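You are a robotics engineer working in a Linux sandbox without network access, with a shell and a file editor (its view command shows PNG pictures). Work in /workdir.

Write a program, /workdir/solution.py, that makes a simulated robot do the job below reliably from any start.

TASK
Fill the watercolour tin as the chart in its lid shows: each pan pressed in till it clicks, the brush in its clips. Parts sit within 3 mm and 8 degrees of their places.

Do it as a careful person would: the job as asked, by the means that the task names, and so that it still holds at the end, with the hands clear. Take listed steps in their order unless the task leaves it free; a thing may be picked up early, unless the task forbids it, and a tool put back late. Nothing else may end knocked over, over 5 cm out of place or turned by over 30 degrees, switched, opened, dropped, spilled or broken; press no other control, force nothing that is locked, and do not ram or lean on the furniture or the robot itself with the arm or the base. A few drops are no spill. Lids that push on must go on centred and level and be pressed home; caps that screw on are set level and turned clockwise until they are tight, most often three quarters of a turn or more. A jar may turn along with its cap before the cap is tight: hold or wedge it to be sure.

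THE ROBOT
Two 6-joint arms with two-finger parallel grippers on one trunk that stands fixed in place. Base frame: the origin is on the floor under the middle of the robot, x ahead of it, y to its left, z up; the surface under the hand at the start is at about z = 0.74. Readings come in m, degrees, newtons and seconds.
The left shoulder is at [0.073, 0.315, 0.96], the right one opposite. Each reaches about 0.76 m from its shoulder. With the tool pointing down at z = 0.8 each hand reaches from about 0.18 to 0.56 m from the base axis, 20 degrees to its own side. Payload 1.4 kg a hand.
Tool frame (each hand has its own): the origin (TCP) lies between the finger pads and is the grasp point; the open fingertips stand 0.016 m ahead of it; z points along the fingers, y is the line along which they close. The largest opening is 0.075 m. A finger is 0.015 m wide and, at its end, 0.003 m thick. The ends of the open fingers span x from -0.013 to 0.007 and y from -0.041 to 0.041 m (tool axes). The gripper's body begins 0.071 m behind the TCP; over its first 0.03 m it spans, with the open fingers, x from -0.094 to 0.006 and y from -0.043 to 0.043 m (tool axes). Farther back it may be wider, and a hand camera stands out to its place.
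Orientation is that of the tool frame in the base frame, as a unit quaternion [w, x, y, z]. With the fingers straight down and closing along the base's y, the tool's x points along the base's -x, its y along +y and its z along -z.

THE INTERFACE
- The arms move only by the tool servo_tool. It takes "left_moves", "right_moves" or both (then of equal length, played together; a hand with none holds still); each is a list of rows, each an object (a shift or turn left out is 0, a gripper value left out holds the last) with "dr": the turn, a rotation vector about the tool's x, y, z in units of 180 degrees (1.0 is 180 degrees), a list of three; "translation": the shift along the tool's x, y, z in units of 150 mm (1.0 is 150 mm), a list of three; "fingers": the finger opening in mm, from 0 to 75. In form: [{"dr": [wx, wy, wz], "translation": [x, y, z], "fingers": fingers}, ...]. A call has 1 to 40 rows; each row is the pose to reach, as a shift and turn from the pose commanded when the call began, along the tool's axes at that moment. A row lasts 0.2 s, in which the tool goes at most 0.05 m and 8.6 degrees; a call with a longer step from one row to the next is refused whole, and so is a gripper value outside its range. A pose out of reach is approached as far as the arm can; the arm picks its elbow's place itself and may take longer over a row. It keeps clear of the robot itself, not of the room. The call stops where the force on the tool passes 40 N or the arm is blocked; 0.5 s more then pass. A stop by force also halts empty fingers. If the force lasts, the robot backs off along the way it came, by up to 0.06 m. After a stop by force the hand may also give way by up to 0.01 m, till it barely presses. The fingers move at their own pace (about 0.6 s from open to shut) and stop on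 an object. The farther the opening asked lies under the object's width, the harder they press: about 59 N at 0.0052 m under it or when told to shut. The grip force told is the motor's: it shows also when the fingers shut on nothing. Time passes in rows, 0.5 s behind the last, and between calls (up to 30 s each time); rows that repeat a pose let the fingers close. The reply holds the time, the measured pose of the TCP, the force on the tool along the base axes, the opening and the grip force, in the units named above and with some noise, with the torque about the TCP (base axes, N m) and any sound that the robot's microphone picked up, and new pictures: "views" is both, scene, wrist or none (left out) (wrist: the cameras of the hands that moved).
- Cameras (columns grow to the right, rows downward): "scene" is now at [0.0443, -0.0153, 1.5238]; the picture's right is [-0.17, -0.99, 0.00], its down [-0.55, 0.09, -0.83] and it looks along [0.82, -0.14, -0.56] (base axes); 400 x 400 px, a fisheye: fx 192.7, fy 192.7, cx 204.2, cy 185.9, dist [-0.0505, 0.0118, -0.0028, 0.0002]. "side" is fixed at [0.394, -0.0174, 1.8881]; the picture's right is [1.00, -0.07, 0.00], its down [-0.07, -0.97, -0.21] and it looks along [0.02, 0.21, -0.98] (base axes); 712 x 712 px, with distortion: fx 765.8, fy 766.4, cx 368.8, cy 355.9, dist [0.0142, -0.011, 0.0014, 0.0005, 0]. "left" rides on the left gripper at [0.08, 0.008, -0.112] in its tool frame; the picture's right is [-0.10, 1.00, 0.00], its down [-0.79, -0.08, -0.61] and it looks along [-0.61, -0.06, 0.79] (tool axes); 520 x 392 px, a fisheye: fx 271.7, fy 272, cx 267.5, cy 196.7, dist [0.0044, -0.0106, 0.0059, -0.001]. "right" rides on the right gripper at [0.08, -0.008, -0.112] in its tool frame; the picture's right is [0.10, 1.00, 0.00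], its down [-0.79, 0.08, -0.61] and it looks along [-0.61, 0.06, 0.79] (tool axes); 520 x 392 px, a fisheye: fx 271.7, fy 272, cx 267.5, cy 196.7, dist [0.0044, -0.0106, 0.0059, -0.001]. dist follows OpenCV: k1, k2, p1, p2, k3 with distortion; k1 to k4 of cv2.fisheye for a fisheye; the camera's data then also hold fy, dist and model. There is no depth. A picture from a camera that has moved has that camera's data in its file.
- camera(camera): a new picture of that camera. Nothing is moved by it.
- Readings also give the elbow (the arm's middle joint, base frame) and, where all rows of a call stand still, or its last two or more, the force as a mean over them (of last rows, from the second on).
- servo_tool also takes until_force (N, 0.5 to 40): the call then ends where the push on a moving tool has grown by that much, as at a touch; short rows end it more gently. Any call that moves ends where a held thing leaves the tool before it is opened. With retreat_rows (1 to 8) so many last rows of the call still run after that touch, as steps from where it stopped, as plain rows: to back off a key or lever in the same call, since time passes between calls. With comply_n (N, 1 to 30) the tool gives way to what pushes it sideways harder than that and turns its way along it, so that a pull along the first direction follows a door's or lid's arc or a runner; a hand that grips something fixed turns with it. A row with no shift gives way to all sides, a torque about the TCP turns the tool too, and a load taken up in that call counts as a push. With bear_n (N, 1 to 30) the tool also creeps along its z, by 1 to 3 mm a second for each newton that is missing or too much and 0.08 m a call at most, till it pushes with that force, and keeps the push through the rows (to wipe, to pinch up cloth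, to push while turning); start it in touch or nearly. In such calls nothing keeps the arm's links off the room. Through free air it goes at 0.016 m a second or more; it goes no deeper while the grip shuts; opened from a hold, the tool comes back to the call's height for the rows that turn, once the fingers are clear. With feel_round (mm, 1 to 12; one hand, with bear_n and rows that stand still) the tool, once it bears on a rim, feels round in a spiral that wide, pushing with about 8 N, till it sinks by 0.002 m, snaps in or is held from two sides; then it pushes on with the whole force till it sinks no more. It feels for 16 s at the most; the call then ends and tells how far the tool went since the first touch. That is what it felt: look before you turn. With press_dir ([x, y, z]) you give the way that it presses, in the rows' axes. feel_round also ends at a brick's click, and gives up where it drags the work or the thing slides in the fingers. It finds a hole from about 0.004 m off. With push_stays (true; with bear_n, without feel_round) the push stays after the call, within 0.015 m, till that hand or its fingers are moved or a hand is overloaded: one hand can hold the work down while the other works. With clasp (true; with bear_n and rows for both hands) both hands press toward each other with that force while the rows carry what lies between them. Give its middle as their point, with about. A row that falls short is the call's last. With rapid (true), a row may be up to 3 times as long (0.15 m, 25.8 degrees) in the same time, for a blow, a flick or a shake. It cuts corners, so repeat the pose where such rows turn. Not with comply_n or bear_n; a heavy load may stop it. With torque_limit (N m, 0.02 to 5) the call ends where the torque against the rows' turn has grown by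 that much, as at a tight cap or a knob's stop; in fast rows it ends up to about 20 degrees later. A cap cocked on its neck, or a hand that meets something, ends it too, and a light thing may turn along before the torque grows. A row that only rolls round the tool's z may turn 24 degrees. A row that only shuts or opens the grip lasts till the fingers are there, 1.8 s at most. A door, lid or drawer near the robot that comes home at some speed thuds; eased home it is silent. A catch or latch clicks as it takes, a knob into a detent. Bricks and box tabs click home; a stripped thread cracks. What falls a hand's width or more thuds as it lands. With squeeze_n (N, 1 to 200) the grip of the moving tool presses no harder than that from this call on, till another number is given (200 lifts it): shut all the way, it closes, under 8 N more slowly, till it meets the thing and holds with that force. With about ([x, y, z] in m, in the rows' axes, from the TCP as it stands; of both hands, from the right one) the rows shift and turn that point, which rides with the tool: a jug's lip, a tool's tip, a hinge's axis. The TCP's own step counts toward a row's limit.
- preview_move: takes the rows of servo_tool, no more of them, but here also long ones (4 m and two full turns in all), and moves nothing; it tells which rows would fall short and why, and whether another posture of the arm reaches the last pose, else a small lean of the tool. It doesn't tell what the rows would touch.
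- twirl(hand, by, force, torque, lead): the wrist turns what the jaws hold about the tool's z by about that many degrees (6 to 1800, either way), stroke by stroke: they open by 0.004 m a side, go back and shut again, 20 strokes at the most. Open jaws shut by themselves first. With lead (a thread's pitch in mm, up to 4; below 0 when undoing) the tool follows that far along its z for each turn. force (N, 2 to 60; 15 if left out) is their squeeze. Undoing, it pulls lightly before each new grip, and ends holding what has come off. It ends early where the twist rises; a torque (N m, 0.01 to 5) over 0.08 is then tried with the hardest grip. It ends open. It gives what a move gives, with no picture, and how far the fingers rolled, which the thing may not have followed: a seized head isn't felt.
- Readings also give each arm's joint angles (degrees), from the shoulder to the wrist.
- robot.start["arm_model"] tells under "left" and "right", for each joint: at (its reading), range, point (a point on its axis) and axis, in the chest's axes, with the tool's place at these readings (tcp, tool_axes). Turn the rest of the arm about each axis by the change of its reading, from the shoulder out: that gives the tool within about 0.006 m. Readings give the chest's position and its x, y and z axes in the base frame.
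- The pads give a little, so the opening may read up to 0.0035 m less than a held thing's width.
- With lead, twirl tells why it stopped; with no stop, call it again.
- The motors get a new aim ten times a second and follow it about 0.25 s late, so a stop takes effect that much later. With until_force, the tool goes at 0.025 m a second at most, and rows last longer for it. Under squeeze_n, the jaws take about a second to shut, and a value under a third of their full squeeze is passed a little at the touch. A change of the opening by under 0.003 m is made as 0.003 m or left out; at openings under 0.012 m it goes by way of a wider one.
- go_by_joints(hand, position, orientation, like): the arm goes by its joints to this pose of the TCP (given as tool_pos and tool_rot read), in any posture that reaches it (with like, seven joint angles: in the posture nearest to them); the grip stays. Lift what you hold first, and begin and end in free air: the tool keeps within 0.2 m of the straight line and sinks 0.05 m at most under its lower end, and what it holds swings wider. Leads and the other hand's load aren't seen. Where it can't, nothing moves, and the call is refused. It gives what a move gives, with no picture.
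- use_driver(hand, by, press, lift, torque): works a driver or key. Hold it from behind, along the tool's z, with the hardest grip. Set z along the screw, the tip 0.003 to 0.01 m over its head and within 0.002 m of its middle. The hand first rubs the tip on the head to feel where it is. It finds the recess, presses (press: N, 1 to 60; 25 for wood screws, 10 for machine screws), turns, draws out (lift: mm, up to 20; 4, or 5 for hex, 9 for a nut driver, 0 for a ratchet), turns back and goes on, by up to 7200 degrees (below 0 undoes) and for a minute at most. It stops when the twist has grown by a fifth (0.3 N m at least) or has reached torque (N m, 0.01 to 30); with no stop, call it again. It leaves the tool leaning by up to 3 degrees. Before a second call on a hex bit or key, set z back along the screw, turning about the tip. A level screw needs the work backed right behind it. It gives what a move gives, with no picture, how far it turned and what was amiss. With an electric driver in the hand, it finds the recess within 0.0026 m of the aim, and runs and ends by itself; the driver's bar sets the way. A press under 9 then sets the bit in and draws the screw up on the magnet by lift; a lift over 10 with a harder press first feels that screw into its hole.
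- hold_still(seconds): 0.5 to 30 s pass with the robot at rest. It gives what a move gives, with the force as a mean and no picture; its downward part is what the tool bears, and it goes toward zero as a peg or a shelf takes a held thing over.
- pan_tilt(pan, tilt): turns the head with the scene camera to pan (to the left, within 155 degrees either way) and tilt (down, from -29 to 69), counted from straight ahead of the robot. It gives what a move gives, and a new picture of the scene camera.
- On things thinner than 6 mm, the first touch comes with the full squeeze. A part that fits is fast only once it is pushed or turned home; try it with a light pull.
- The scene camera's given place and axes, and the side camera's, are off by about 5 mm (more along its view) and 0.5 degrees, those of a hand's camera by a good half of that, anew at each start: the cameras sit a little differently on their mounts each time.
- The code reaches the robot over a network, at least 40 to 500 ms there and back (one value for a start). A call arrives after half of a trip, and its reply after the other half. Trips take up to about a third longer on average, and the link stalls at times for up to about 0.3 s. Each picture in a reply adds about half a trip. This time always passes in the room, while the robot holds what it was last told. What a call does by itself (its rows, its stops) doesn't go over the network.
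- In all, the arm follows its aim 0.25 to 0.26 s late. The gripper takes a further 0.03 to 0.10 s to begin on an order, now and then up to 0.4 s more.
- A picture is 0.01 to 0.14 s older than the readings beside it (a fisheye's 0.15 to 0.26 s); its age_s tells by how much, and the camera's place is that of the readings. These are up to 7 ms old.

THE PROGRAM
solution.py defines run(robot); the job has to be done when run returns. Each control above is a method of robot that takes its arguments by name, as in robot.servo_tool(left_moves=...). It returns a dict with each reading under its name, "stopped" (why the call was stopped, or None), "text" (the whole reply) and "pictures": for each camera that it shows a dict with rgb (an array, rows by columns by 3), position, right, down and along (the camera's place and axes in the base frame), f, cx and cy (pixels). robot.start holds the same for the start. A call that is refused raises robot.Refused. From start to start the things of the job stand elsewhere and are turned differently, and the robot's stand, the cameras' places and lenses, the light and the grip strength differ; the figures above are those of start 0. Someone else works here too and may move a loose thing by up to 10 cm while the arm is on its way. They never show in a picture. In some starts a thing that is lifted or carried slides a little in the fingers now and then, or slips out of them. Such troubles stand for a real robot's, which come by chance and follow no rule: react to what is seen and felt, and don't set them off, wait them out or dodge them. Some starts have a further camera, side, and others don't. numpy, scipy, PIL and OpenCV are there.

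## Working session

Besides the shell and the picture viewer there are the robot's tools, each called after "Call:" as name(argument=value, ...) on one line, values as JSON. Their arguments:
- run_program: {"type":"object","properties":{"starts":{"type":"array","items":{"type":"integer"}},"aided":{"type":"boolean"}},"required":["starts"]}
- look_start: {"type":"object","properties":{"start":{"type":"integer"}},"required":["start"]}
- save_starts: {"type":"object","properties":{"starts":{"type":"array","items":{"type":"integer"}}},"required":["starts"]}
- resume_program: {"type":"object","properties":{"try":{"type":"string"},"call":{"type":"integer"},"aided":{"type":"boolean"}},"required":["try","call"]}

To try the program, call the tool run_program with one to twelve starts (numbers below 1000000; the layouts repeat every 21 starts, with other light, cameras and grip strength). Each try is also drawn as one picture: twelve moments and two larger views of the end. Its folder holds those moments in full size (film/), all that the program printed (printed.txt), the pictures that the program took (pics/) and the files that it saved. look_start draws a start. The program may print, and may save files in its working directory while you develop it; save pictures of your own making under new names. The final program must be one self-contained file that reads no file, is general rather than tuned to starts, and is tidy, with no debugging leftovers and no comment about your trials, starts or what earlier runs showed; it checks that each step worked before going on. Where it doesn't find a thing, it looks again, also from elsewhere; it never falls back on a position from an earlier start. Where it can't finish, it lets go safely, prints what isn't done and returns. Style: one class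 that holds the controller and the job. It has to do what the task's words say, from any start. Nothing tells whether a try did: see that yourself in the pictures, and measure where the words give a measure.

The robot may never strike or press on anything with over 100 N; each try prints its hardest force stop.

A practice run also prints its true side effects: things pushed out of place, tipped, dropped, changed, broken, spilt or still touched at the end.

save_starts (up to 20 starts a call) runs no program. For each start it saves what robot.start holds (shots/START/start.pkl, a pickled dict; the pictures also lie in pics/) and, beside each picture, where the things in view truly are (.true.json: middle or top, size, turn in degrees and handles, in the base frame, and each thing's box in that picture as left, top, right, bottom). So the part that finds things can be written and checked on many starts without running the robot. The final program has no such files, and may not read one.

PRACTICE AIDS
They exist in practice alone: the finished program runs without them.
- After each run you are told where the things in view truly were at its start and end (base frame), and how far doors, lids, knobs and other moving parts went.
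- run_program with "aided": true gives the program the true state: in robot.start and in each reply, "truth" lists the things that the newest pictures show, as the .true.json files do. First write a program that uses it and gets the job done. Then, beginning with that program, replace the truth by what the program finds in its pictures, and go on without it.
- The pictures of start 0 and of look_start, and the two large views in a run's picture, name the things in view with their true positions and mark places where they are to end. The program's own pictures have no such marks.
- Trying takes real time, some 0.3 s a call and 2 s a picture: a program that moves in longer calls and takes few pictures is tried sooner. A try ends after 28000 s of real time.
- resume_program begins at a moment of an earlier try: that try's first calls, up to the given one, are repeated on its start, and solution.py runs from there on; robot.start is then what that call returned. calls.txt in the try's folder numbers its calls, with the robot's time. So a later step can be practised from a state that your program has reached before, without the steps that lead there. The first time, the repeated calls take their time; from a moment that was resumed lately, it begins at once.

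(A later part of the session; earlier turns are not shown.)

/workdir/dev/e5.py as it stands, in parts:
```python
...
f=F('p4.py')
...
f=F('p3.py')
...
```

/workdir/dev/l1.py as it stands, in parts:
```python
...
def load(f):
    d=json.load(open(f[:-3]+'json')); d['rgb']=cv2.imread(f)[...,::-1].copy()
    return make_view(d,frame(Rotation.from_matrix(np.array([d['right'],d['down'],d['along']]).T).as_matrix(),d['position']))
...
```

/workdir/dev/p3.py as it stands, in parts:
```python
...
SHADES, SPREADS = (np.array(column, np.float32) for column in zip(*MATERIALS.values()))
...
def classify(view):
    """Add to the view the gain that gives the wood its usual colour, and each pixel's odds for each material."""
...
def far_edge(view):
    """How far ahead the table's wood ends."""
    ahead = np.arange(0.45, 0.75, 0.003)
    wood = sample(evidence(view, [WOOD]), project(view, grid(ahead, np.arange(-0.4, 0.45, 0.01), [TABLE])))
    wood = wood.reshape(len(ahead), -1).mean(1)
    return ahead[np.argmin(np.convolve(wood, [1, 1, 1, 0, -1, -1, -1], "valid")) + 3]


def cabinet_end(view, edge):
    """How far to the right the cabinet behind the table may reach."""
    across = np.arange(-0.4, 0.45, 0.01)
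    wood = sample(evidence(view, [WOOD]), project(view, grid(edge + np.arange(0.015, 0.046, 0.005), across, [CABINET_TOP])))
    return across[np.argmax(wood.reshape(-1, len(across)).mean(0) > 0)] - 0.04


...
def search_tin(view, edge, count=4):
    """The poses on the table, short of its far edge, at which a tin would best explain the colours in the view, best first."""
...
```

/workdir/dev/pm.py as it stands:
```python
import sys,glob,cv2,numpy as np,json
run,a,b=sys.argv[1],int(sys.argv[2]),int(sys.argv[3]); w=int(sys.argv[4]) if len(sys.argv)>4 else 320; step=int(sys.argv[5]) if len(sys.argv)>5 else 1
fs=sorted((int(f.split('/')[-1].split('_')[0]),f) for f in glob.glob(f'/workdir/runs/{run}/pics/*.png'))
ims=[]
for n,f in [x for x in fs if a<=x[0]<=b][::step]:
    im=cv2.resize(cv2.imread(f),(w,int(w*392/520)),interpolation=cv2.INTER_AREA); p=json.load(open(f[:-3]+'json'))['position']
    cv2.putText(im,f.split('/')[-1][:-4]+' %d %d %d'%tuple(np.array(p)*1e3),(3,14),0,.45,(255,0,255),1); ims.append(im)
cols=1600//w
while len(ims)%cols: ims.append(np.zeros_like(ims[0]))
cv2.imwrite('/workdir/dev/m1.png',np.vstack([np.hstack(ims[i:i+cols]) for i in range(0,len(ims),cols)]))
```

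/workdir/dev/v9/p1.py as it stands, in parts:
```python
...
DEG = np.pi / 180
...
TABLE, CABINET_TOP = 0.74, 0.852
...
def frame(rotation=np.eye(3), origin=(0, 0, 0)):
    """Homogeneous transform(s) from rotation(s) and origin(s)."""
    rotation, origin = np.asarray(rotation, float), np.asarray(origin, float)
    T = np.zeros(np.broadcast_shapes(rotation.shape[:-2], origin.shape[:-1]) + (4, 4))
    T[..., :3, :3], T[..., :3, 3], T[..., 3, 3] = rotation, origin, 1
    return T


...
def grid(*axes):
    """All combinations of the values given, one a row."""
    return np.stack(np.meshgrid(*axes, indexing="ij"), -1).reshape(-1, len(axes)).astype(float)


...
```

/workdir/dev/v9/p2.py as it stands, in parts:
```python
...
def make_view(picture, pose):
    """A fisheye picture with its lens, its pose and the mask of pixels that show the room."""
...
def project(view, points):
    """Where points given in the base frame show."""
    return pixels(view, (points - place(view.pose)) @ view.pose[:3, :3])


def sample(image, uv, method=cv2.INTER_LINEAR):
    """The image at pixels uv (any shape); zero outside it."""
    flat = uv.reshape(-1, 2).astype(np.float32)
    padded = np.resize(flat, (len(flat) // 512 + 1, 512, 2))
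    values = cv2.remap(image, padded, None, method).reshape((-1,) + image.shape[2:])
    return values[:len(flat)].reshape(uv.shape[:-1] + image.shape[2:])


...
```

View /workdir/dev/m1.png

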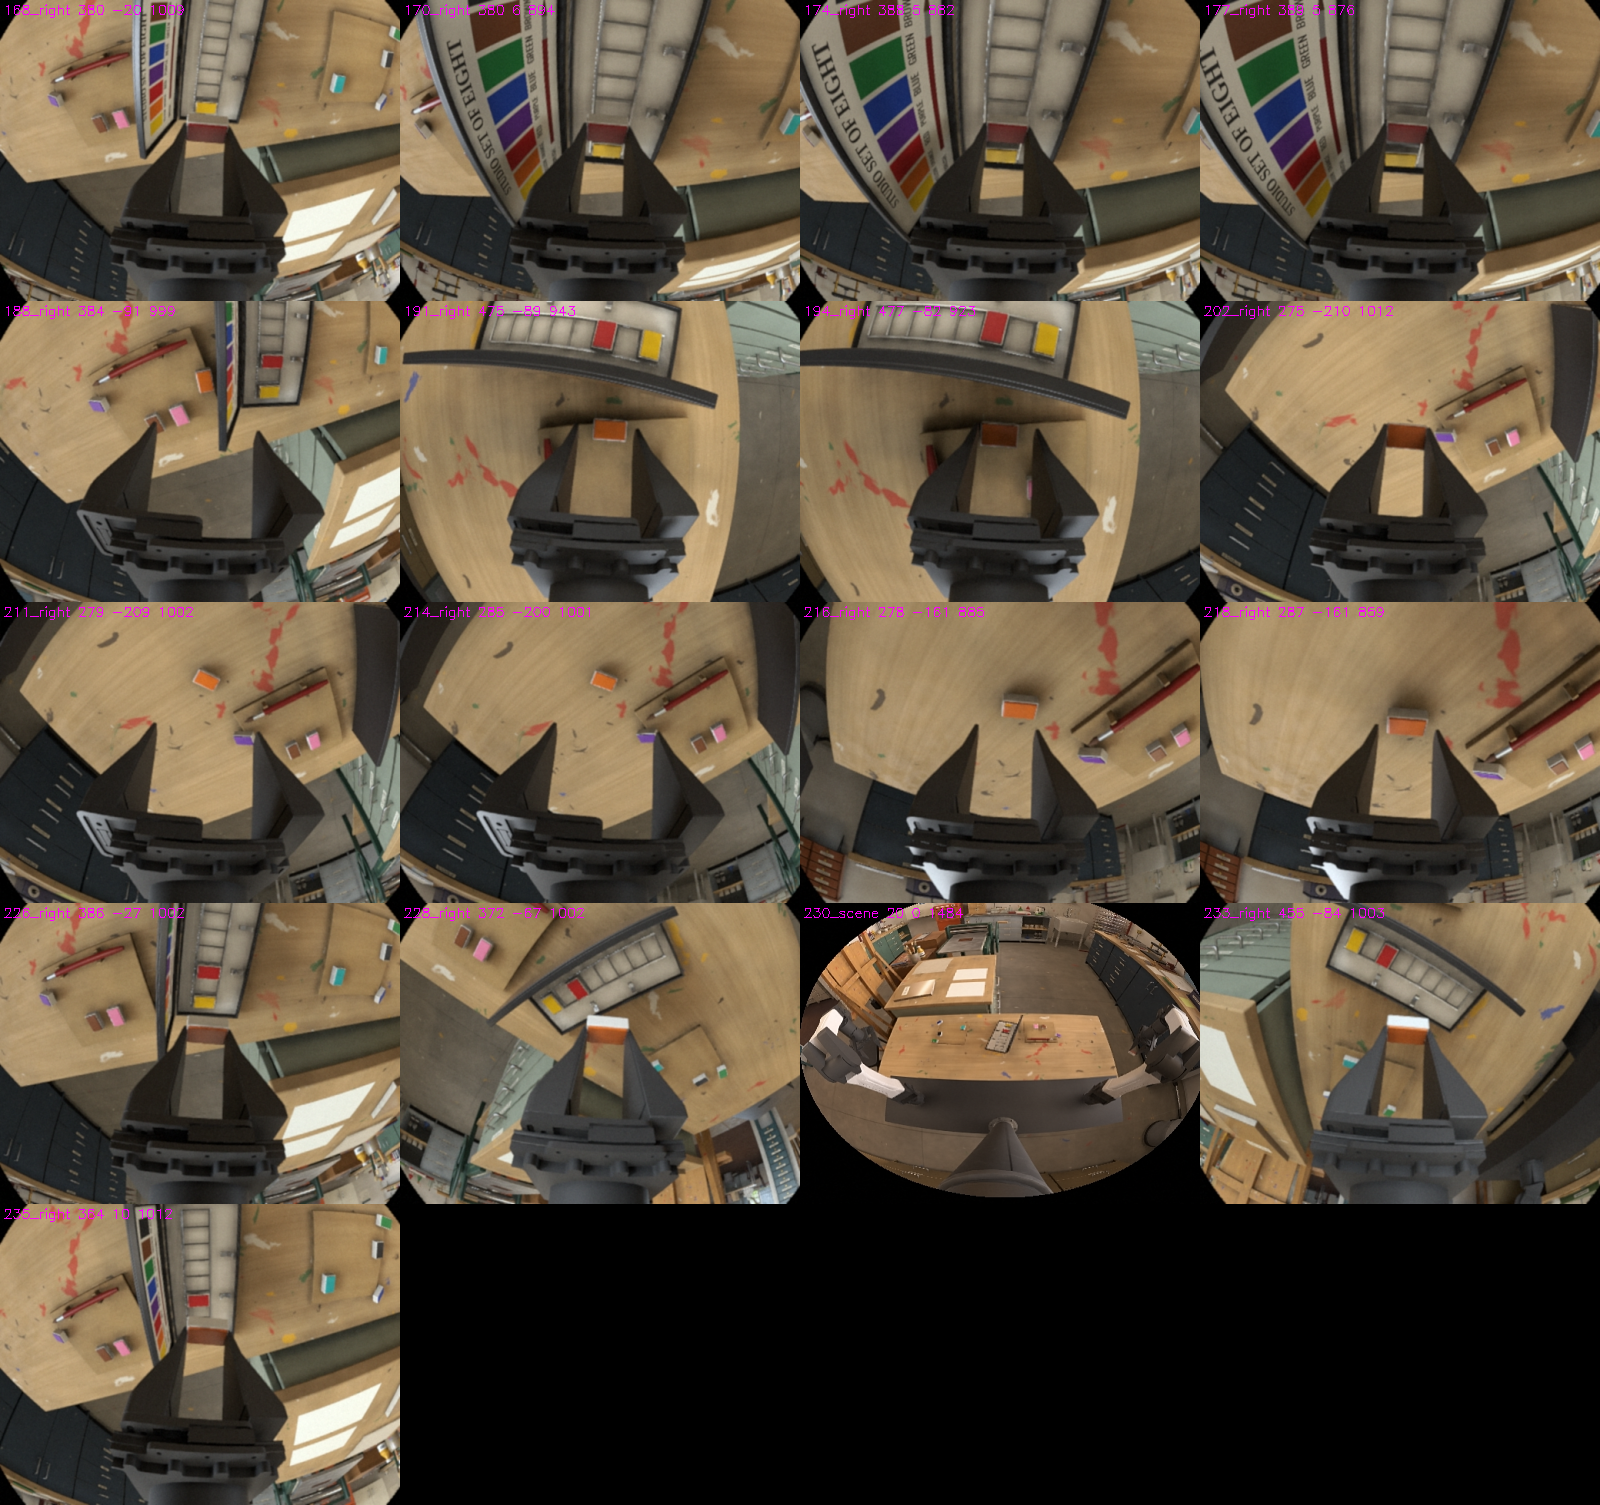

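Call:
run_program(starts=[412,413,414,415,416,417,418,419,420])

```text
start 412: the program ran to its end; ended at 1435 s after 571 calls; force stops 0; side effects: none; picture: runs/052_start412/film.png
truly, at the start (base frame, m): watercolour tin middle [0.498, -0.006, 0.746], turned 43.0 degrees; travel brush middle [0.426, -0.22, 0.762], turned -90.0 degrees; gamboge pan middle [0.394, 0.139, 0.749], turned 160.0 degrees; cadmium pan middle [0.465, -0.288, 0.754], turned 172.0 degrees; crimson pan middle [0.45, 0.25, 0.754], turned 149.0 degrees; mauve pan middle [0.473, -0.149, 0.754], turned 54.0 degrees; cobalt pan middle [0.464, 0.201, 0.754], turned 57.0 degrees; viridian pan middle [0.577, 0.241, 0.749], turned 10.0 degrees; umber pan middle [0.508, -0.313, 0.749], turned -83.0 degrees; lampblack pan middle [0.402, 0.26, 0.751], turned -70.0 degrees; watercolour tin lid middle [0.45, 0.046, 0.795], turned to 112.0 degrees (shut 0.0, open 112.0); brush board middle [0.488, -0.22, 0.751], turned -90.0 degrees; rose pan middle [0.518, -0.201, 0.754], turned -90.0 degrees; turquoise pan middle [0.525, 0.15, 0.754], turned -90.0 degrees; pan board middle [0.488, 0.2, 0.744], turned -90.0 degrees
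truly, at the end (base frame, m): watercolour tin middle [0.497, -0.005, 0.746], turned 44.0 degrees; travel brush middle [0.517, -0.027, 0.752], turned 44.0 degrees; gamboge pan middle [0.435, -0.052, 0.751], turned -136.0 degrees; cadmium pan middle [0.451, -0.037, 0.751], turned -136.0 degrees; crimson pan middle [0.467, -0.022, 0.751], turned 44.0 degrees; mauve pan middle [0.483, -0.007, 0.751], turned 43.0 degrees; cobalt pan middle [0.499, 0.008, 0.751], turned -136.0 degrees; viridian pan middle [0.515, 0.023, 0.751], turned -136.0 degrees; umber pan middle [0.531, 0.039, 0.751], turned 43.0 degrees; lampblack pan middle [0.547, 0.054, 0.751], turned 44.0 degrees; brush board middle [0.488, -0.22, 0.751], turned -90.0 degrees; pan board middle [0.488, 0.2, 0.744], turned -90.0 degrees; rose pan middle [0.518, -0.201, 0.754], turned -90.0 degrees
truly, parts that move: watercolour tin lid turns from 0 (shut) to 112 (open) degrees: 112 at the start, 111.9 to 112 on the way, 112 at the end; paper table etching paper drawer slides from 0 (shut) to 381 (open) mm: 0 at the start, 0 to 0 on the way, 0 at the end
A step failed: the pan does not go into its well
The tin is filled.

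start 413: the program ran to its end; ended at 1638 s after 621 calls; force stops 0; side effects: none; picture: runs/052_start413/film.png
truly, at the start (base frame, m): watercolour tin middle [0.427, -0.123, 0.746], turned -88.0 degrees; travel brush middle [0.376, -0.32, 0.762], turned -90.0 degrees; gamboge pan middle [0.37, 0.146, 0.754], turned 161.0 degrees; cadmium pan middle [0.505, -0.26, 0.754], turned 99.0 degrees; crimson pan middle [0.449, 0.148, 0.754], turned 33.0 degrees; mauve pan middle [0.41, -0.276, 0.754], turned -162.0 degrees; cobalt pan middle [0.445, 0.037, 0.754], turned -157.0 degrees; viridian pan middle [0.498, 0.182, 0.754], turned -62.0 degrees; umber pan middle [0.419, -0.379, 0.754], turned 147.0 degrees; lampblack pan middle [0.394, 0.055, 0.754], turned 79.0 degrees; pan board middle [0.446, 0.11, 0.744], turned -85.0 degrees; turquoise pan middle [0.487, 0.063, 0.754], turned -85.0 degrees; watercolour tin lid middle [0.498, -0.12, 0.795], turned to 112.0 degrees (shut 0.0, open 112.0); brush board middle [0.438, -0.32, 0.751], turned -90.0 degrees; rose pan middle [0.468, -0.301, 0.754], turned -90.0 degrees; etching paper middle [0.72, 0.04, 0.85], its own corners [[0.645, -0.055, 0.85], [0.795, -0.055, 0.85], [0.795, 0.135, 0.85], [0.645, 0.135, 0.85]], 100% lying open
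truly, at the end (base frame, m): watercolour tin middle [0.429, -0.123, 0.746], turned -88.0 degrees; travel brush middle [0.399, -0.124, 0.752], turned -87.0 degrees; gamboge pan middle [0.434, -0.045, 0.751], turned 93.0 degrees; cadmium pan middle [0.435, -0.067, 0.751], turned -88.0 degrees; crimson pan middle [0.436, -0.089, 0.751], turned -87.0 degrees; mauve pan middle [0.437, -0.111, 0.751], turned 92.0 degrees; cobalt pan middle [0.438, -0.133, 0.751], turned -87.0 degrees; viridian pan middle [0.439, -0.155, 0.751], turned -88.0 degrees; umber pan middle [0.44, -0.177, 0.751], turned -87.0 degrees; lampblack pan middle [0.441, -0.199, 0.751], turned 92.0 degrees; brush board middle [0.439, -0.32, 0.751], turned -90.0 degrees; rose pan middle [0.469, -0.301, 0.754], turned -90.0 degrees
truly, parts that move: watercolour tin lid turns from 0 (shut) to 112 (open) degrees: 112 at the start, 112 to 112 on the way, 112 at the end
A step failed: the thing is not where it was
A step failed: the thing is not where it was, or has another colour
A step failed: the pan does not go into its well
The tin is filled.

start 414: the program ran to its end; ended at 1294 s after 485 calls; force stops 0; side effects: none; picture: runs/052_start414/film.png
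truly, at the start (base frame, m): watercolour tin middle [0.51, 0.04, 0.746], turned -178.0 degrees; travel brush middle [0.426, -0.115, 0.762], turned -87.0 degrees; gamboge pan middle [0.562, 0.347, 0.754], turned -149.0 degrees; cadmium pan middle [0.579, -0.109, 0.749], turned 10.0 degrees; crimson pan middle [0.488, 0.303, 0.754], turned -105.0 degrees; mauve pan middle [0.467, -0.104, 0.754], turned -129.0 degrees; cobalt pan middle [0.405, 0.232, 0.746], turned -75.0 degrees; viridian pan middle [0.507, 0.356, 0.754], turned 79.0 degrees; umber pan middle [0.55, -0.157, 0.754], turned -37.0 degrees; lampblack pan middle [0.463, 0.35, 0.754], turned -90.0 degrees; brush board middle [0.488, -0.111, 0.751], turned -87.0 degrees; pan board middle [0.5, 0.3, 0.744], turned -90.0 degrees; rose pan middle [0.517, -0.09, 0.754], turned -87.0 degrees
truly, at the end (base frame, m): watercolour tin middle [0.509, 0.037, 0.746], turned -179.0 degrees; travel brush middle [0.508, 0.067, 0.753], turned -180.0 degrees; gamboge pan middle [0.586, 0.03, 0.751], turned -178.0 degrees; cadmium pan middle [0.564, 0.03, 0.751], turned 1.0 degrees; crimson pan middle [0.542, 0.029, 0.751], turned -179.0 degrees; mauve pan middle [0.52, 0.029, 0.751], turned 1.0 degrees; cobalt pan middle [0.498, 0.029, 0.751], turned 1.0 degrees; viridian pan middle [0.476, 0.028, 0.751], turned 1.0 degrees; umber pan middle [0.454, 0.028, 0.751], turned 1.0 degrees; lampblack pan middle [0.432, 0.028, 0.751], turned -179.0 degrees; pan board middle [0.5, 0.3, 0.744], turned -90.0 degrees; turquoise pan middle [0.537, 0.25, 0.754], turned -90.0 degrees
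truly, parts that move: watercolour tin lid turns from 0 (shut) to 112 (open) degrees: 112 at the start, 109.3 to 112 on the way, 109.5 at the end; paper table etching paper drawer slides from 0 (shut) to 381 (open) mm: 0 at the start, 0 to 0 on the way, 0 at the end
A step failed: stopped in row 14 (right hand): the held thing left the tool; the commanded pose is now the measured one
A step failed: the fingers do not hold the thing
The tin is filled.

start 415: the program ran to its end; ended at 2178 s after 904 calls; force stops 0; side effects: none; picture: runs/052_start415/film.png
truly, at the start (base frame, m): watercolour tin middle [0.512, 0.134, 0.746], turned 16.0 degrees; travel brush middle [0.426, -0.12, 0.762], turned -90.0 degrees; gamboge pan middle [0.43, 0.356, 0.754], turned 170.0 degrees; cadmium pan middle [0.57, -0.034, 0.75], turned -80.0 degrees; crimson pan middle [0.583, 0.373, 0.749], turned -3.0 degrees; mauve pan middle [0.504, -0.042, 0.753], turned -48.0 degrees; cobalt pan middle [0.449, 0.264, 0.754], turned 52.0 degrees; viridian pan middle [0.525, 0.35, 0.754], turned -90.0 degrees; umber pan middle [0.568, -0.148, 0.752], turned -81.0 degrees; lampblack pan middle [0.474, 0.373, 0.754], turned -67.0 degrees; brush board middle [0.488, -0.12, 0.751], turned -90.0 degrees; rose pan middle [0.518, -0.101, 0.754], turned -90.0 degrees; pan board middle [0.488, 0.3, 0.744], turned -90.0 degrees
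truly, at the end (base frame, m): watercolour tin middle [0.509, 0.137, 0.746], turned 16.0 degrees; travel brush middle [0.518, 0.109, 0.753], turned 16.0 degrees; gamboge pan middle [0.433, 0.124, 0.751], turned -164.0 degrees; cadmium pan middle [0.454, 0.13, 0.751], turned 17.0 degrees; crimson pan middle [0.475, 0.136, 0.751], turned 16.0 degrees; mauve pan middle [0.496, 0.142, 0.751], turned -163.0 degrees; cobalt pan middle [0.517, 0.148, 0.751], turned 16.0 degrees; viridian pan middle [0.538, 0.154, 0.751], turned 16.0 degrees; umber pan middle [0.559, 0.161, 0.751], turned 16.0 degrees; lampblack pan middle [0.58, 0.167, 0.751], turned -164.0 degrees; pan board middle [0.488, 0.3, 0.744], turned -90.0 degrees; watercolour tin lid middle [0.489, 0.205, 0.795], turned to 112.0 degrees (shut 0.0, open 112.0); turquoise pan middle [0.525, 0.25, 0.754], turned -90.0 degrees
truly, parts that move: watercolour tin lid turns from 0 (shut) to 112 (open) degrees: 112 at the start, 111.9 to 112 on the way, 112 at the end; paper table etching paper drawer slides from 0 (shut) to 381 (open) mm: 0 at the start, 0 to 0 on the way, 0 at the end
A step failed: the pan does not go into its well
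A step failed: the pan does not go into its well
A step failed: the pan does not go into its well
A step failed: the pan does not go into its well
A step failed: the pan does not go into its well
The tin is filled.

start 416: the program ran to its end; ended at 1130 s after 454 calls; force stops 0; side effects: none; picture: runs/052_start416/film.png
truly, at the start (base frame, m): watercolour tin middle [0.422, -0.008, 0.746], turned 28.0 degrees; travel brush middle [0.426, -0.22, 0.762], turned -90.0 degrees; gamboge pan middle [0.547, 0.256, 0.754], turned 130.0 degrees; cadmium pan middle [0.518, -0.163, 0.754], turned -90.0 degrees; crimson pan middle [0.553, 0.208, 0.754], turned 60.0 degrees; mauve pan middle [0.482, -0.285, 0.754], turned 93.0 degrees; cobalt pan middle [0.408, 0.116, 0.75], turned -153.0 degrees; viridian pan middle [0.468, 0.146, 0.754], turned -129.0 degrees; umber pan middle [0.518, -0.239, 0.754], turned -90.0 degrees; lampblack pan middle [0.424, 0.247, 0.754], turned -62.0 degrees; watercolour tin lid middle [0.389, 0.055, 0.795], turned to 112.0 degrees (shut 0.0, open 112.0); pan board middle [0.488, 0.2, 0.744], turned -90.0 degrees; turquoise pan middle [0.525, 0.15, 0.754], turned -90.0 degrees; brush board middle [0.488, -0.22, 0.751], turned -90.0 degrees; rose pan middle [0.518, -0.201, 0.754], turned -90.0 degrees
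truly, at the end (base frame, m): watercolour tin middle [0.418, -0.003, 0.746], turned 29.0 degrees; travel brush middle [0.433, -0.03, 0.752], turned 29.0 degrees; gamboge pan middle [0.347, -0.033, 0.751], turned 29.0 degrees; cadmium pan middle [0.366, -0.023, 0.751], turned -151.0 degrees; crimson pan middle [0.386, -0.012, 0.751], turned 29.0 degrees; mauve pan middle [0.405, -0.002, 0.751], turned 29.0 degrees; cobalt pan middle [0.424, 0.009, 0.751], turned 28.0 degrees; viridian pan middle [0.444, 0.019, 0.751], turned -151.0 degrees; umber pan middle [0.463, 0.03, 0.751], turned -152.0 degrees; lampblack pan middle [0.482, 0.04, 0.751], turned 29.0 degrees; brush board middle [0.488, -0.22, 0.751], turned -90.0 degrees; pan board middle [0.488, 0.2, 0.744], turned -90.0 degrees; rose pan middle [0.518, -0.201, 0.754], turned -90.0 degrees
truly, parts that move: watercolour tin lid turns from 0 (shut) to 112 (open) degrees: 112 at the start, 110.7 to 112 on the way, 112 at the end
A step failed: the pan does not go into its well
The tin is filled.

start 417: the program ran to its end; ended at 385 s after 135 calls; force stops 0; side effects: none; picture: runs/052_start417/film.png
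truly, at the start (base frame, m): watercolour tin middle [0.476, -0.028, 0.746], turned 168.0 degrees; travel brush middle [0.476, -0.22, 0.762], turned -90.0 degrees; gamboge pan middle [0.471, 0.196, 0.754], turned 58.0 degrees; cadmium pan middle [0.518, -0.292, 0.754], turned -141.0 degrees; crimson pan middle [0.575, 0.2, 0.754], turned -90.0 degrees; mauve pan middle [0.524, -0.223, 0.754], turned 148.0 degrees; cobalt pan middle [0.479, 0.256, 0.754], turned -100.0 degrees; viridian pan middle [0.622, 0.122, 0.75], turned -60.0 degrees; umber pan middle [0.618, -0.261, 0.752], turned 63.0 degrees; lampblack pan middle [0.595, 0.27, 0.754], turned 98.0 degrees; pan board middle [0.538, 0.2, 0.744], turned -90.0 degrees; turquoise pan middle [0.575, 0.15, 0.754], turned -90.0 degrees; watercolour tin lid middle [0.462, -0.097, 0.795], turned to 112.0 degrees (shut 0.0, open 112.0); brush board middle [0.538, -0.22, 0.751], turned -90.0 degrees; rose pan middle [0.568, -0.201, 0.754], turned -90.0 degrees
truly, at the end (base frame, m): watercolour tin middle [0.476, -0.028, 0.746], turned 168.0 degrees; travel brush middle [0.476, -0.22, 0.762], turned -90.0 degrees; gamboge pan middle [0.471, 0.196, 0.754], turned 58.0 degrees; cadmium pan middle [0.518, -0.292, 0.754], turned -141.0 degrees; crimson pan middle [0.575, 0.2, 0.754], turned -90.0 degrees; mauve pan middle [0.524, -0.223, 0.754], turned 148.0 degrees; cobalt pan middle [0.479, 0.256, 0.754], turned -100.0 degrees; viridian pan middle [0.622, 0.122, 0.75], turned -60.0 degrees; umber pan middle [0.618, -0.261, 0.752], turned 63.0 degrees; lampblack pan middle [0.595, 0.27, 0.754], turned 98.0 degrees; brush board middle [0.538, -0.22, 0.751], turned -90.0 degrees
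truly, parts that move: watercolour tin lid turns from 0 (shut) to 112 (open) degrees: 112 at the start, 112 to 112 on the way, 112 at the end
A step failed: the tin is not to be found
A step failed: the tin is not to be found
A step failed: the tin is not to be found
Not in place: yellow pan, orange pan, red pan, purple pan, blue pan, green pan, brown pan, black pan, brush

start 418: the program ran to its end; ended at 1811 s after 696 calls; force stops 0; side effects: none; picture: runs/052_start418/film.png
truly, at the start (base frame, m): watercolour tin middle [0.472, -0.022, 0.746], turned -149.0 degrees; travel brush middle [0.476, -0.22, 0.762], turned -90.0 degrees; gamboge pan middle [0.532, 0.139, 0.754], turned 11.0 degrees; cadmium pan middle [0.625, -0.217, 0.751], turned 105.0 degrees; crimson pan middle [0.57, 0.21, 0.754], turned -132.0 degrees; mauve pan middle [0.606, -0.308, 0.746], turned -96.0 degrees; cobalt pan middle [0.466, 0.117, 0.751], turned 120.0 degrees; viridian pan middle [0.465, 0.264, 0.754], turned 7.0 degrees; umber pan middle [0.512, -0.151, 0.754], turned -180.0 degrees; lampblack pan middle [0.569, 0.287, 0.746], turned 91.0 degrees; pan board middle [0.538, 0.2, 0.744], turned -90.0 degrees; turquoise pan middle [0.575, 0.15, 0.754], turned -90.0 degrees; watercolour tin lid middle [0.508, -0.083, 0.795], turned to 112.0 degrees (shut 0.0, open 112.0); brush board middle [0.538, -0.22, 0.751], turned -90.0 degrees; rose pan middle [0.568, -0.201, 0.754], turned -90.0 degrees
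truly, at the end (base frame, m): watercolour tin middle [0.471, -0.022, 0.746], turned -149.0 degrees; travel brush middle [0.455, 0.004, 0.752], turned -149.0 degrees; gamboge pan middle [0.542, 0.011, 0.751], turned 31.0 degrees; cadmium pan middle [0.523, 0.0, 0.751], turned 31.0 degrees; crimson pan middle [0.504, -0.012, 0.751], turned 31.0 degrees; mauve pan middle [0.485, -0.023, 0.751], turned -149.0 degrees; cobalt pan middle [0.466, -0.034, 0.751], turned -149.0 degrees; viridian pan middle [0.447, -0.045, 0.751], turned -149.0 degrees; umber pan middle [0.428, -0.057, 0.751], turned -149.0 degrees; lampblack pan middle [0.409, -0.068, 0.751], turned 31.0 degrees; brush board middle [0.538, -0.219, 0.751], turned -90.0 degrees
truly, parts that move: watercolour tin lid turns from 0 (shut) to 112 (open) degrees: 112 at the start, 110.5 to 112 on the way, 111 at the end
A step failed: stopped in row 11 (left hand): the held thing left the tool; the commanded pose is now the measured one
A step failed: the fingers do not hold the thing
A step failed: the pan does not go into its well
The tin is filled.

start 419: the program ran to its end; ended at 2026 s after 783 calls; force stops 0; side effects: none; picture: runs/052_start419/film.png
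truly, at the start (base frame, m): watercolour tin middle [0.49, -0.064, 0.746], turned -124.0 degrees; travel brush middle [0.477, -0.269, 0.762], turned -90.0 degrees; gamboge pan middle [0.616, 0.168, 0.753], turned -61.0 degrees; cadmium pan middle [0.624, -0.289, 0.75], turned -17.0 degrees; crimson pan middle [0.552, 0.173, 0.754], turned 140.0 degrees; mauve pan middle [0.544, -0.291, 0.754], turned 130.0 degrees; cobalt pan middle [0.526, 0.091, 0.754], turned -64.0 degrees; viridian pan middle [0.604, 0.221, 0.754], turned -13.0 degrees; umber pan middle [0.522, -0.343, 0.754], turned -174.0 degrees; lampblack pan middle [0.465, 0.089, 0.754], turned 89.0 degrees; brush board middle [0.539, -0.269, 0.751], turned -89.0 degrees; rose pan middle [0.569, -0.249, 0.754], turned -89.0 degrees
truly, at the end (base frame, m): watercolour tin middle [0.492, -0.063, 0.746], turned -124.0 degrees; travel brush middle [0.466, -0.047, 0.752], turned -124.0 degrees; gamboge pan middle [0.541, -0.003, 0.751], turned -123.0 degrees; cadmium pan middle [0.529, -0.022, 0.751], turned 56.0 degrees; crimson pan middle [0.517, -0.04, 0.751], turned -123.0 degrees; mauve pan middle [0.504, -0.058, 0.751], turned -124.0 degrees; cobalt pan middle [0.492, -0.076, 0.751], turned 56.0 degrees; viridian pan middle [0.48, -0.095, 0.751], turned 57.0 degrees; umber pan middle [0.468, -0.113, 0.751], turned 56.0 degrees; lampblack pan middle [0.456, -0.131, 0.751], turned 56.0 degrees; brush board middle [0.539, -0.269, 0.751], turned -89.0 degrees
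truly, parts that move: watercolour tin lid turns from 0 (shut) to 112 (open) degrees: 112 at the start, 111.8 to 112 on the way, 112 at the end; paper table etching paper drawer slides from 0 (shut) to 381 (open) mm: 0 at the start, 0 to 0 on the way, 0 at the end
A step failed: the thing lies otherwise than it seemed
A step failed: stopped in row 8 (right hand): the held thing left the tool; the commanded pose is now the measured one
A step failed: the fingers do not hold the thing
A step failed: the thing is not where it was, or has another colour
A step failed: the pan does not go into its well
A step failed: the pan does not go into its well
The tin is filled.

start 420: the program ran to its end; ended at 1890 s after 714 calls; force stops 0; side effects: none; picture: runs/052_start420/film.png
truly, at the start (base frame, m): watercolour tin middle [0.527, 0.088, 0.746], turned -85.0 degrees; travel brush middle [0.476, -0.12, 0.762], turned -90.0 degrees; gamboge pan middle [0.467, 0.23, 0.754], turned -91.0 degrees; cadmium pan middle [0.622, -0.039, 0.746], turned 25.0 degrees; crimson pan middle [0.606, 0.304, 0.754], turned 168.0 degrees; mauve pan middle [0.61, -0.154, 0.754], turned -4.0 degrees; cobalt pan middle [0.453, 0.346, 0.751], turned 128.0 degrees; viridian pan middle [0.546, 0.358, 0.754], turned 85.0 degrees; umber pan middle [0.517, -0.163, 0.754], turned 36.0 degrees; lampblack pan middle [0.525, 0.258, 0.754], turned -85.0 degrees; pan board middle [0.538, 0.3, 0.744], turned -90.0 degrees; turquoise pan middle [0.575, 0.25, 0.754], turned -90.0 degrees; watercolour tin lid middle [0.597, 0.094, 0.795], turned to 112.0 degrees (shut 0.0, open 112.0); brush board middle [0.538, -0.12, 0.751], turned -90.0 degrees; rose pan middle [0.568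, -0.101, 0.754], turned -90.0 degrees
truly, at the end (base frame, m): watercolour tin middle [0.529, 0.087, 0.746], turned -85.0 degrees; travel brush middle [0.499, 0.085, 0.753], turned -84.0 degrees; gamboge pan middle [0.53, 0.165, 0.751], turned -85.0 degrees; cadmium pan middle [0.532, 0.143, 0.751], turned 95.0 degrees; crimson pan middle [0.534, 0.121, 0.751], turned 95.0 degrees; mauve pan middle [0.536, 0.099, 0.751], turned -84.0 degrees; cobalt pan middle [0.538, 0.077, 0.751], turned -85.0 degrees; viridian pan middle [0.54, 0.055, 0.751], turned 95.0 degrees; umber pan middle [0.542, 0.033, 0.751], turned 95.0 degrees; lampblack pan middle [0.329, -0.079, 0.746], turned 119.0 degrees; pan board middle [0.538, 0.3, 0.744], turned -90.0 degrees
truly, parts that move: watercolour tin lid turns from 0 (shut) to 112 (open) degrees: 112 at the start, 112 to 112 on the way, 112 at the end
A step failed: the pan does not go into its well
A step failed: stopped in row 5 (right hand): the arm was blocked (hand on something outside); the commanded pose is now the measured one
A step failed: stopped in row 5 (right hand): the arm was blocked (hand on something outside); the commanded pose is now the measured one
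A step failed: the thing is not where it was
The tin is filled.
```

```bash
cd /workdir/dev; python pm.py 052_start417 0 75 320; ls ../runs/052_start417/pics/*.png | wc -l
```

```text
55
```

View /workdir/dev/m1.png

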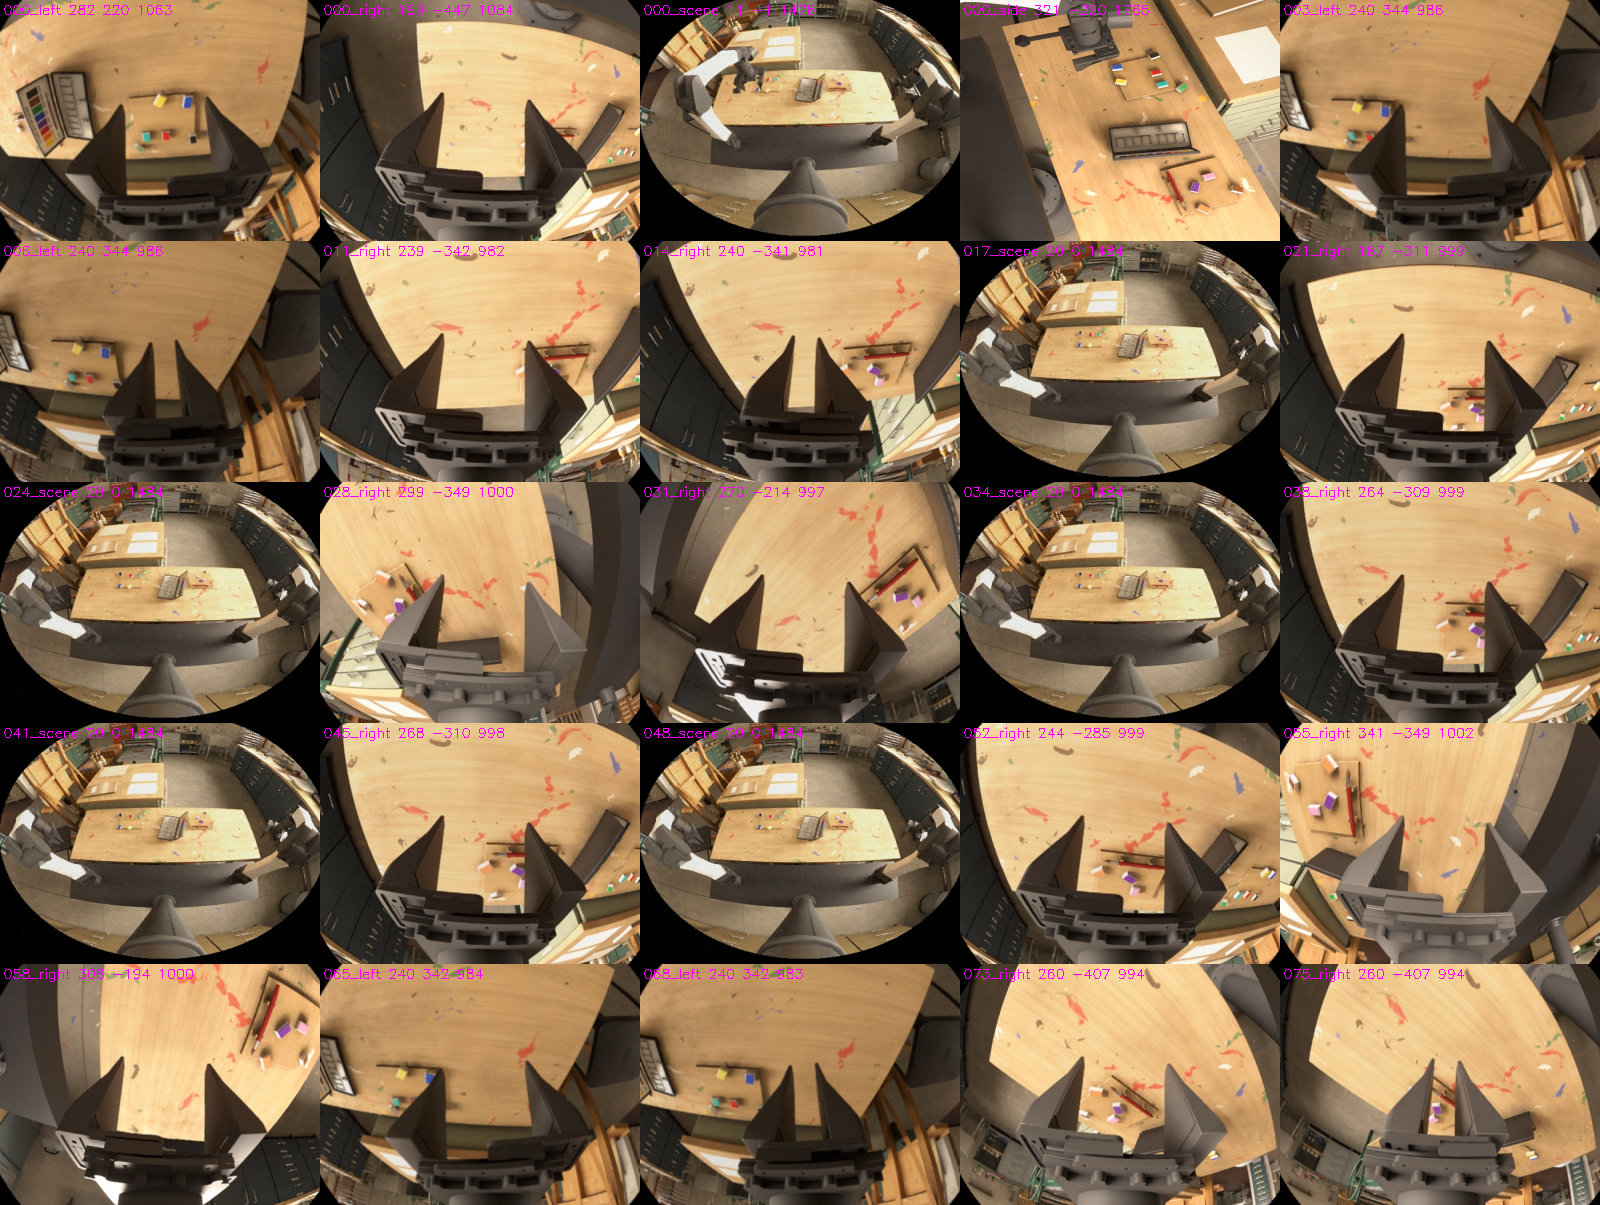

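```bash
cd /workdir/dev; cat > pv.py <<'E'
import json,cv2,numpy as np
from p4 import *
def pview(f):
    p=json.load(open(f[:-3]+'json')); p['rgb']=cv2.imread(f)[...,::-1].copy()
    R=Rotation.from_matrix(np.array([p['right'],p['down'],p['along']]).T).as_matrix()
    return make_view(p,frame(R,p['position']))
def labels(v):
    return np.clip(SHADES,0,255).astype(np.uint8)[v.odds.argmax(-1)]*(v.odds.max(-1,keepdims=True)>100)
def xya(T): return (round(T[0,3],3),round(T[1,3],3),round(np.arctan2(T[1,0],T[0,0])/DEG))
E
cat > h1.py <<'E'
from pv import *
v=pview('/workdir/runs/052_start417/pics/017_scene.png'); classify(v)
e=far_edge(v); print(v.gain,e,cabinet_end(v,e),[xya(T) for T in search_tin(v,e)])
for y in np.arange(-0.4,0.45,0.1): print(round(y,1),[tuple(int(c) for c in x) for x in sample(v.rgb,project(v,grid([0.3,0.4,0.65],[y],[TABLE])))])
a=np.hstack([v.rgb[130:260,70:340],labels(v)[130:260,70:340]])
cv2.imwrite('m1.png',cv2.resize(a[...,::-1],None,fx=2.5,fy=2.5,interpolation=cv2.INTER_NEAREST))
E
python h1.py
```

```text
[0.8844444 0.8695652 0.8780488] 0.6990000000000003 -0.01999999999999965 [(np.float64(0.268), np.float64(-0.306), -93), (np.float64(0.326), np.float64(-0.276), -178), (np.float64(0.367), np.float64(-0.305), 160), (np.float64(0.343), np.float64(-0.269), 147)]
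-0.4 [(235, 233, 187), (236, 225, 177), (237, 234, 195)]
-0.3 [(233, 220, 165), (233, 223, 168), (234, 230, 178)]
-0.2 [(232, 216, 161), (231, 191, 143), (236, 224, 168)]
-0.1 [(233, 205, 143), (232, 206, 153), (235, 220, 162)]
-0.0 [(230, 193, 133), (166, 146, 118), (236, 212, 153)]
0.1 [(226, 184, 125), (216, 171, 111), (232, 192, 132)]
0.2 [(224, 181, 119), (229, 190, 132), (208, 163, 107)]
0.3 [(232, 196, 135), (228, 189, 126), (209, 162, 103)]
0.4 [(228, 189, 128), (219, 177, 116), (204, 146, 94)]
```

View /workdir/dev/m1.png

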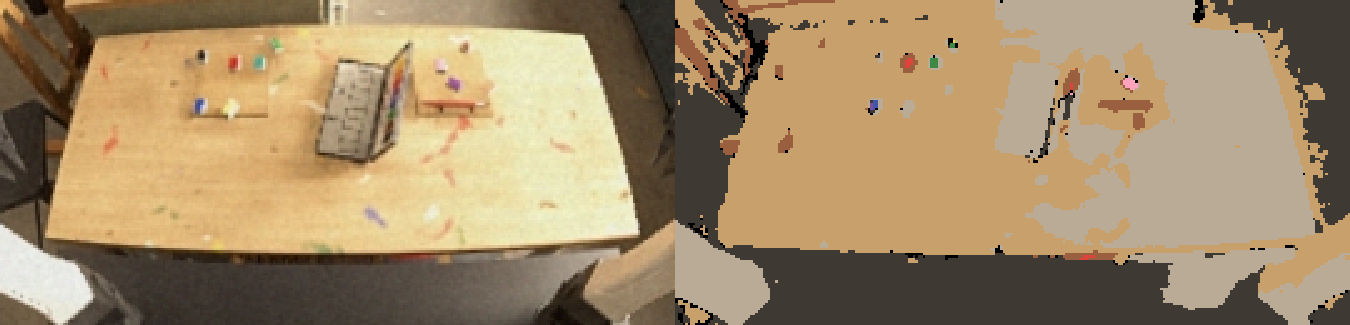

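```bash
cd /workdir/dev; ls ../runs/052_start420/pics/*.png | tail -42 | xargs -n1 basename | tr '\n' ' '; python pm.py 052_start420 730 1000 320
```

```text
580_right.png 582_right.png 591_right.png 593_right.png 597_right.png 603_right.png 612_right.png 614_right.png 619_right.png 624_right.png 634_right.png 643_right.png 645_right.png 650_left.png 652_left.png 658_right.png 660_right.png 662_right.png 664_right.png 672_right.png 683_right.png 685_right.png 689_left.png 691_left.png 699_left.png 701_left.png 704_left.png 707_left.png 722_right.png 724_right.png 726_right.png 734_right.png 744_right.png 746_right.png 751_left.png 753_left.png 760_left.png 762_left.png 765_left.png 767_left.png 773_left.png 779_left.png 
```

View /workdir/dev/m1.png

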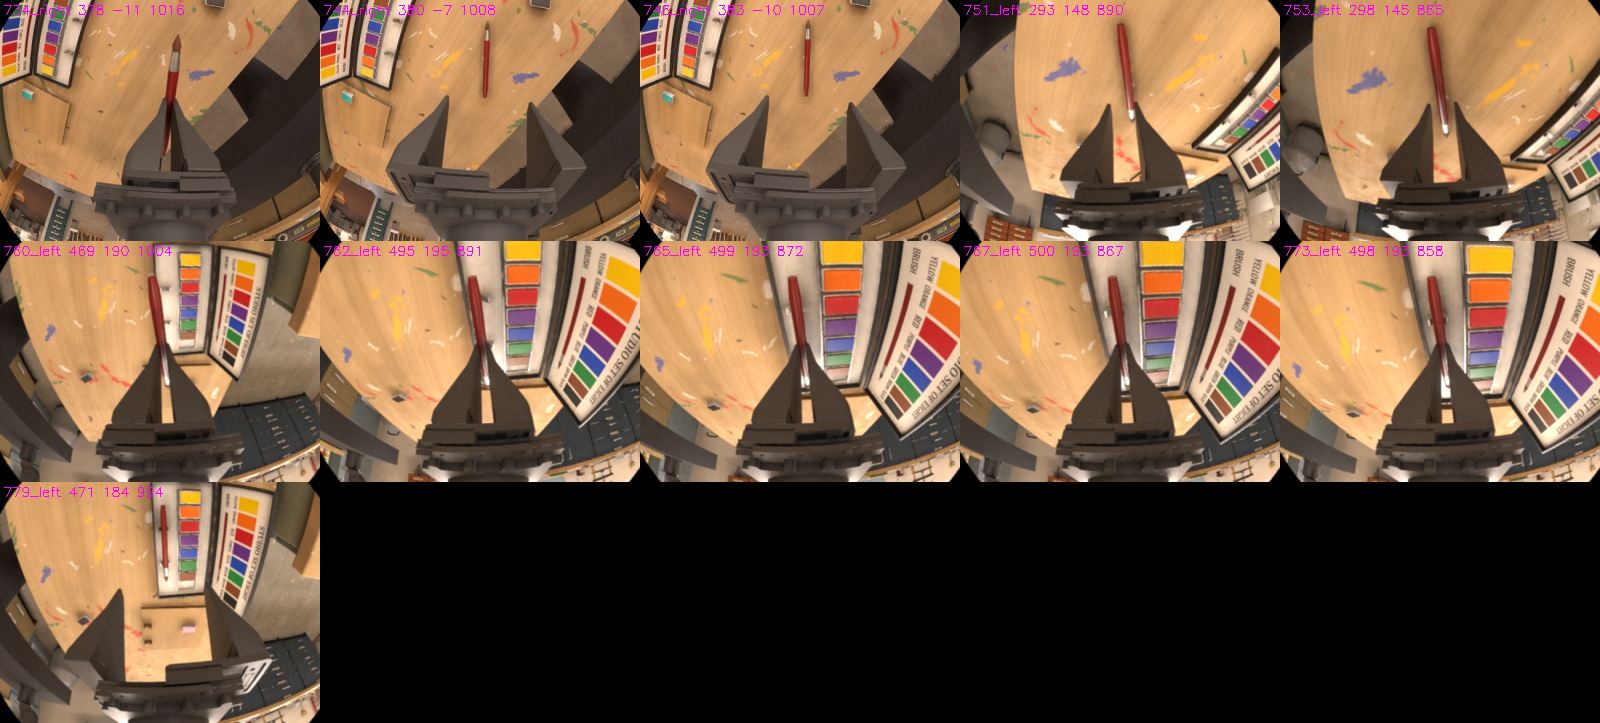

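```bash
cd /workdir/dev; python pm.py 052_start420 60 720 200 2
```

```text
(no output)
```

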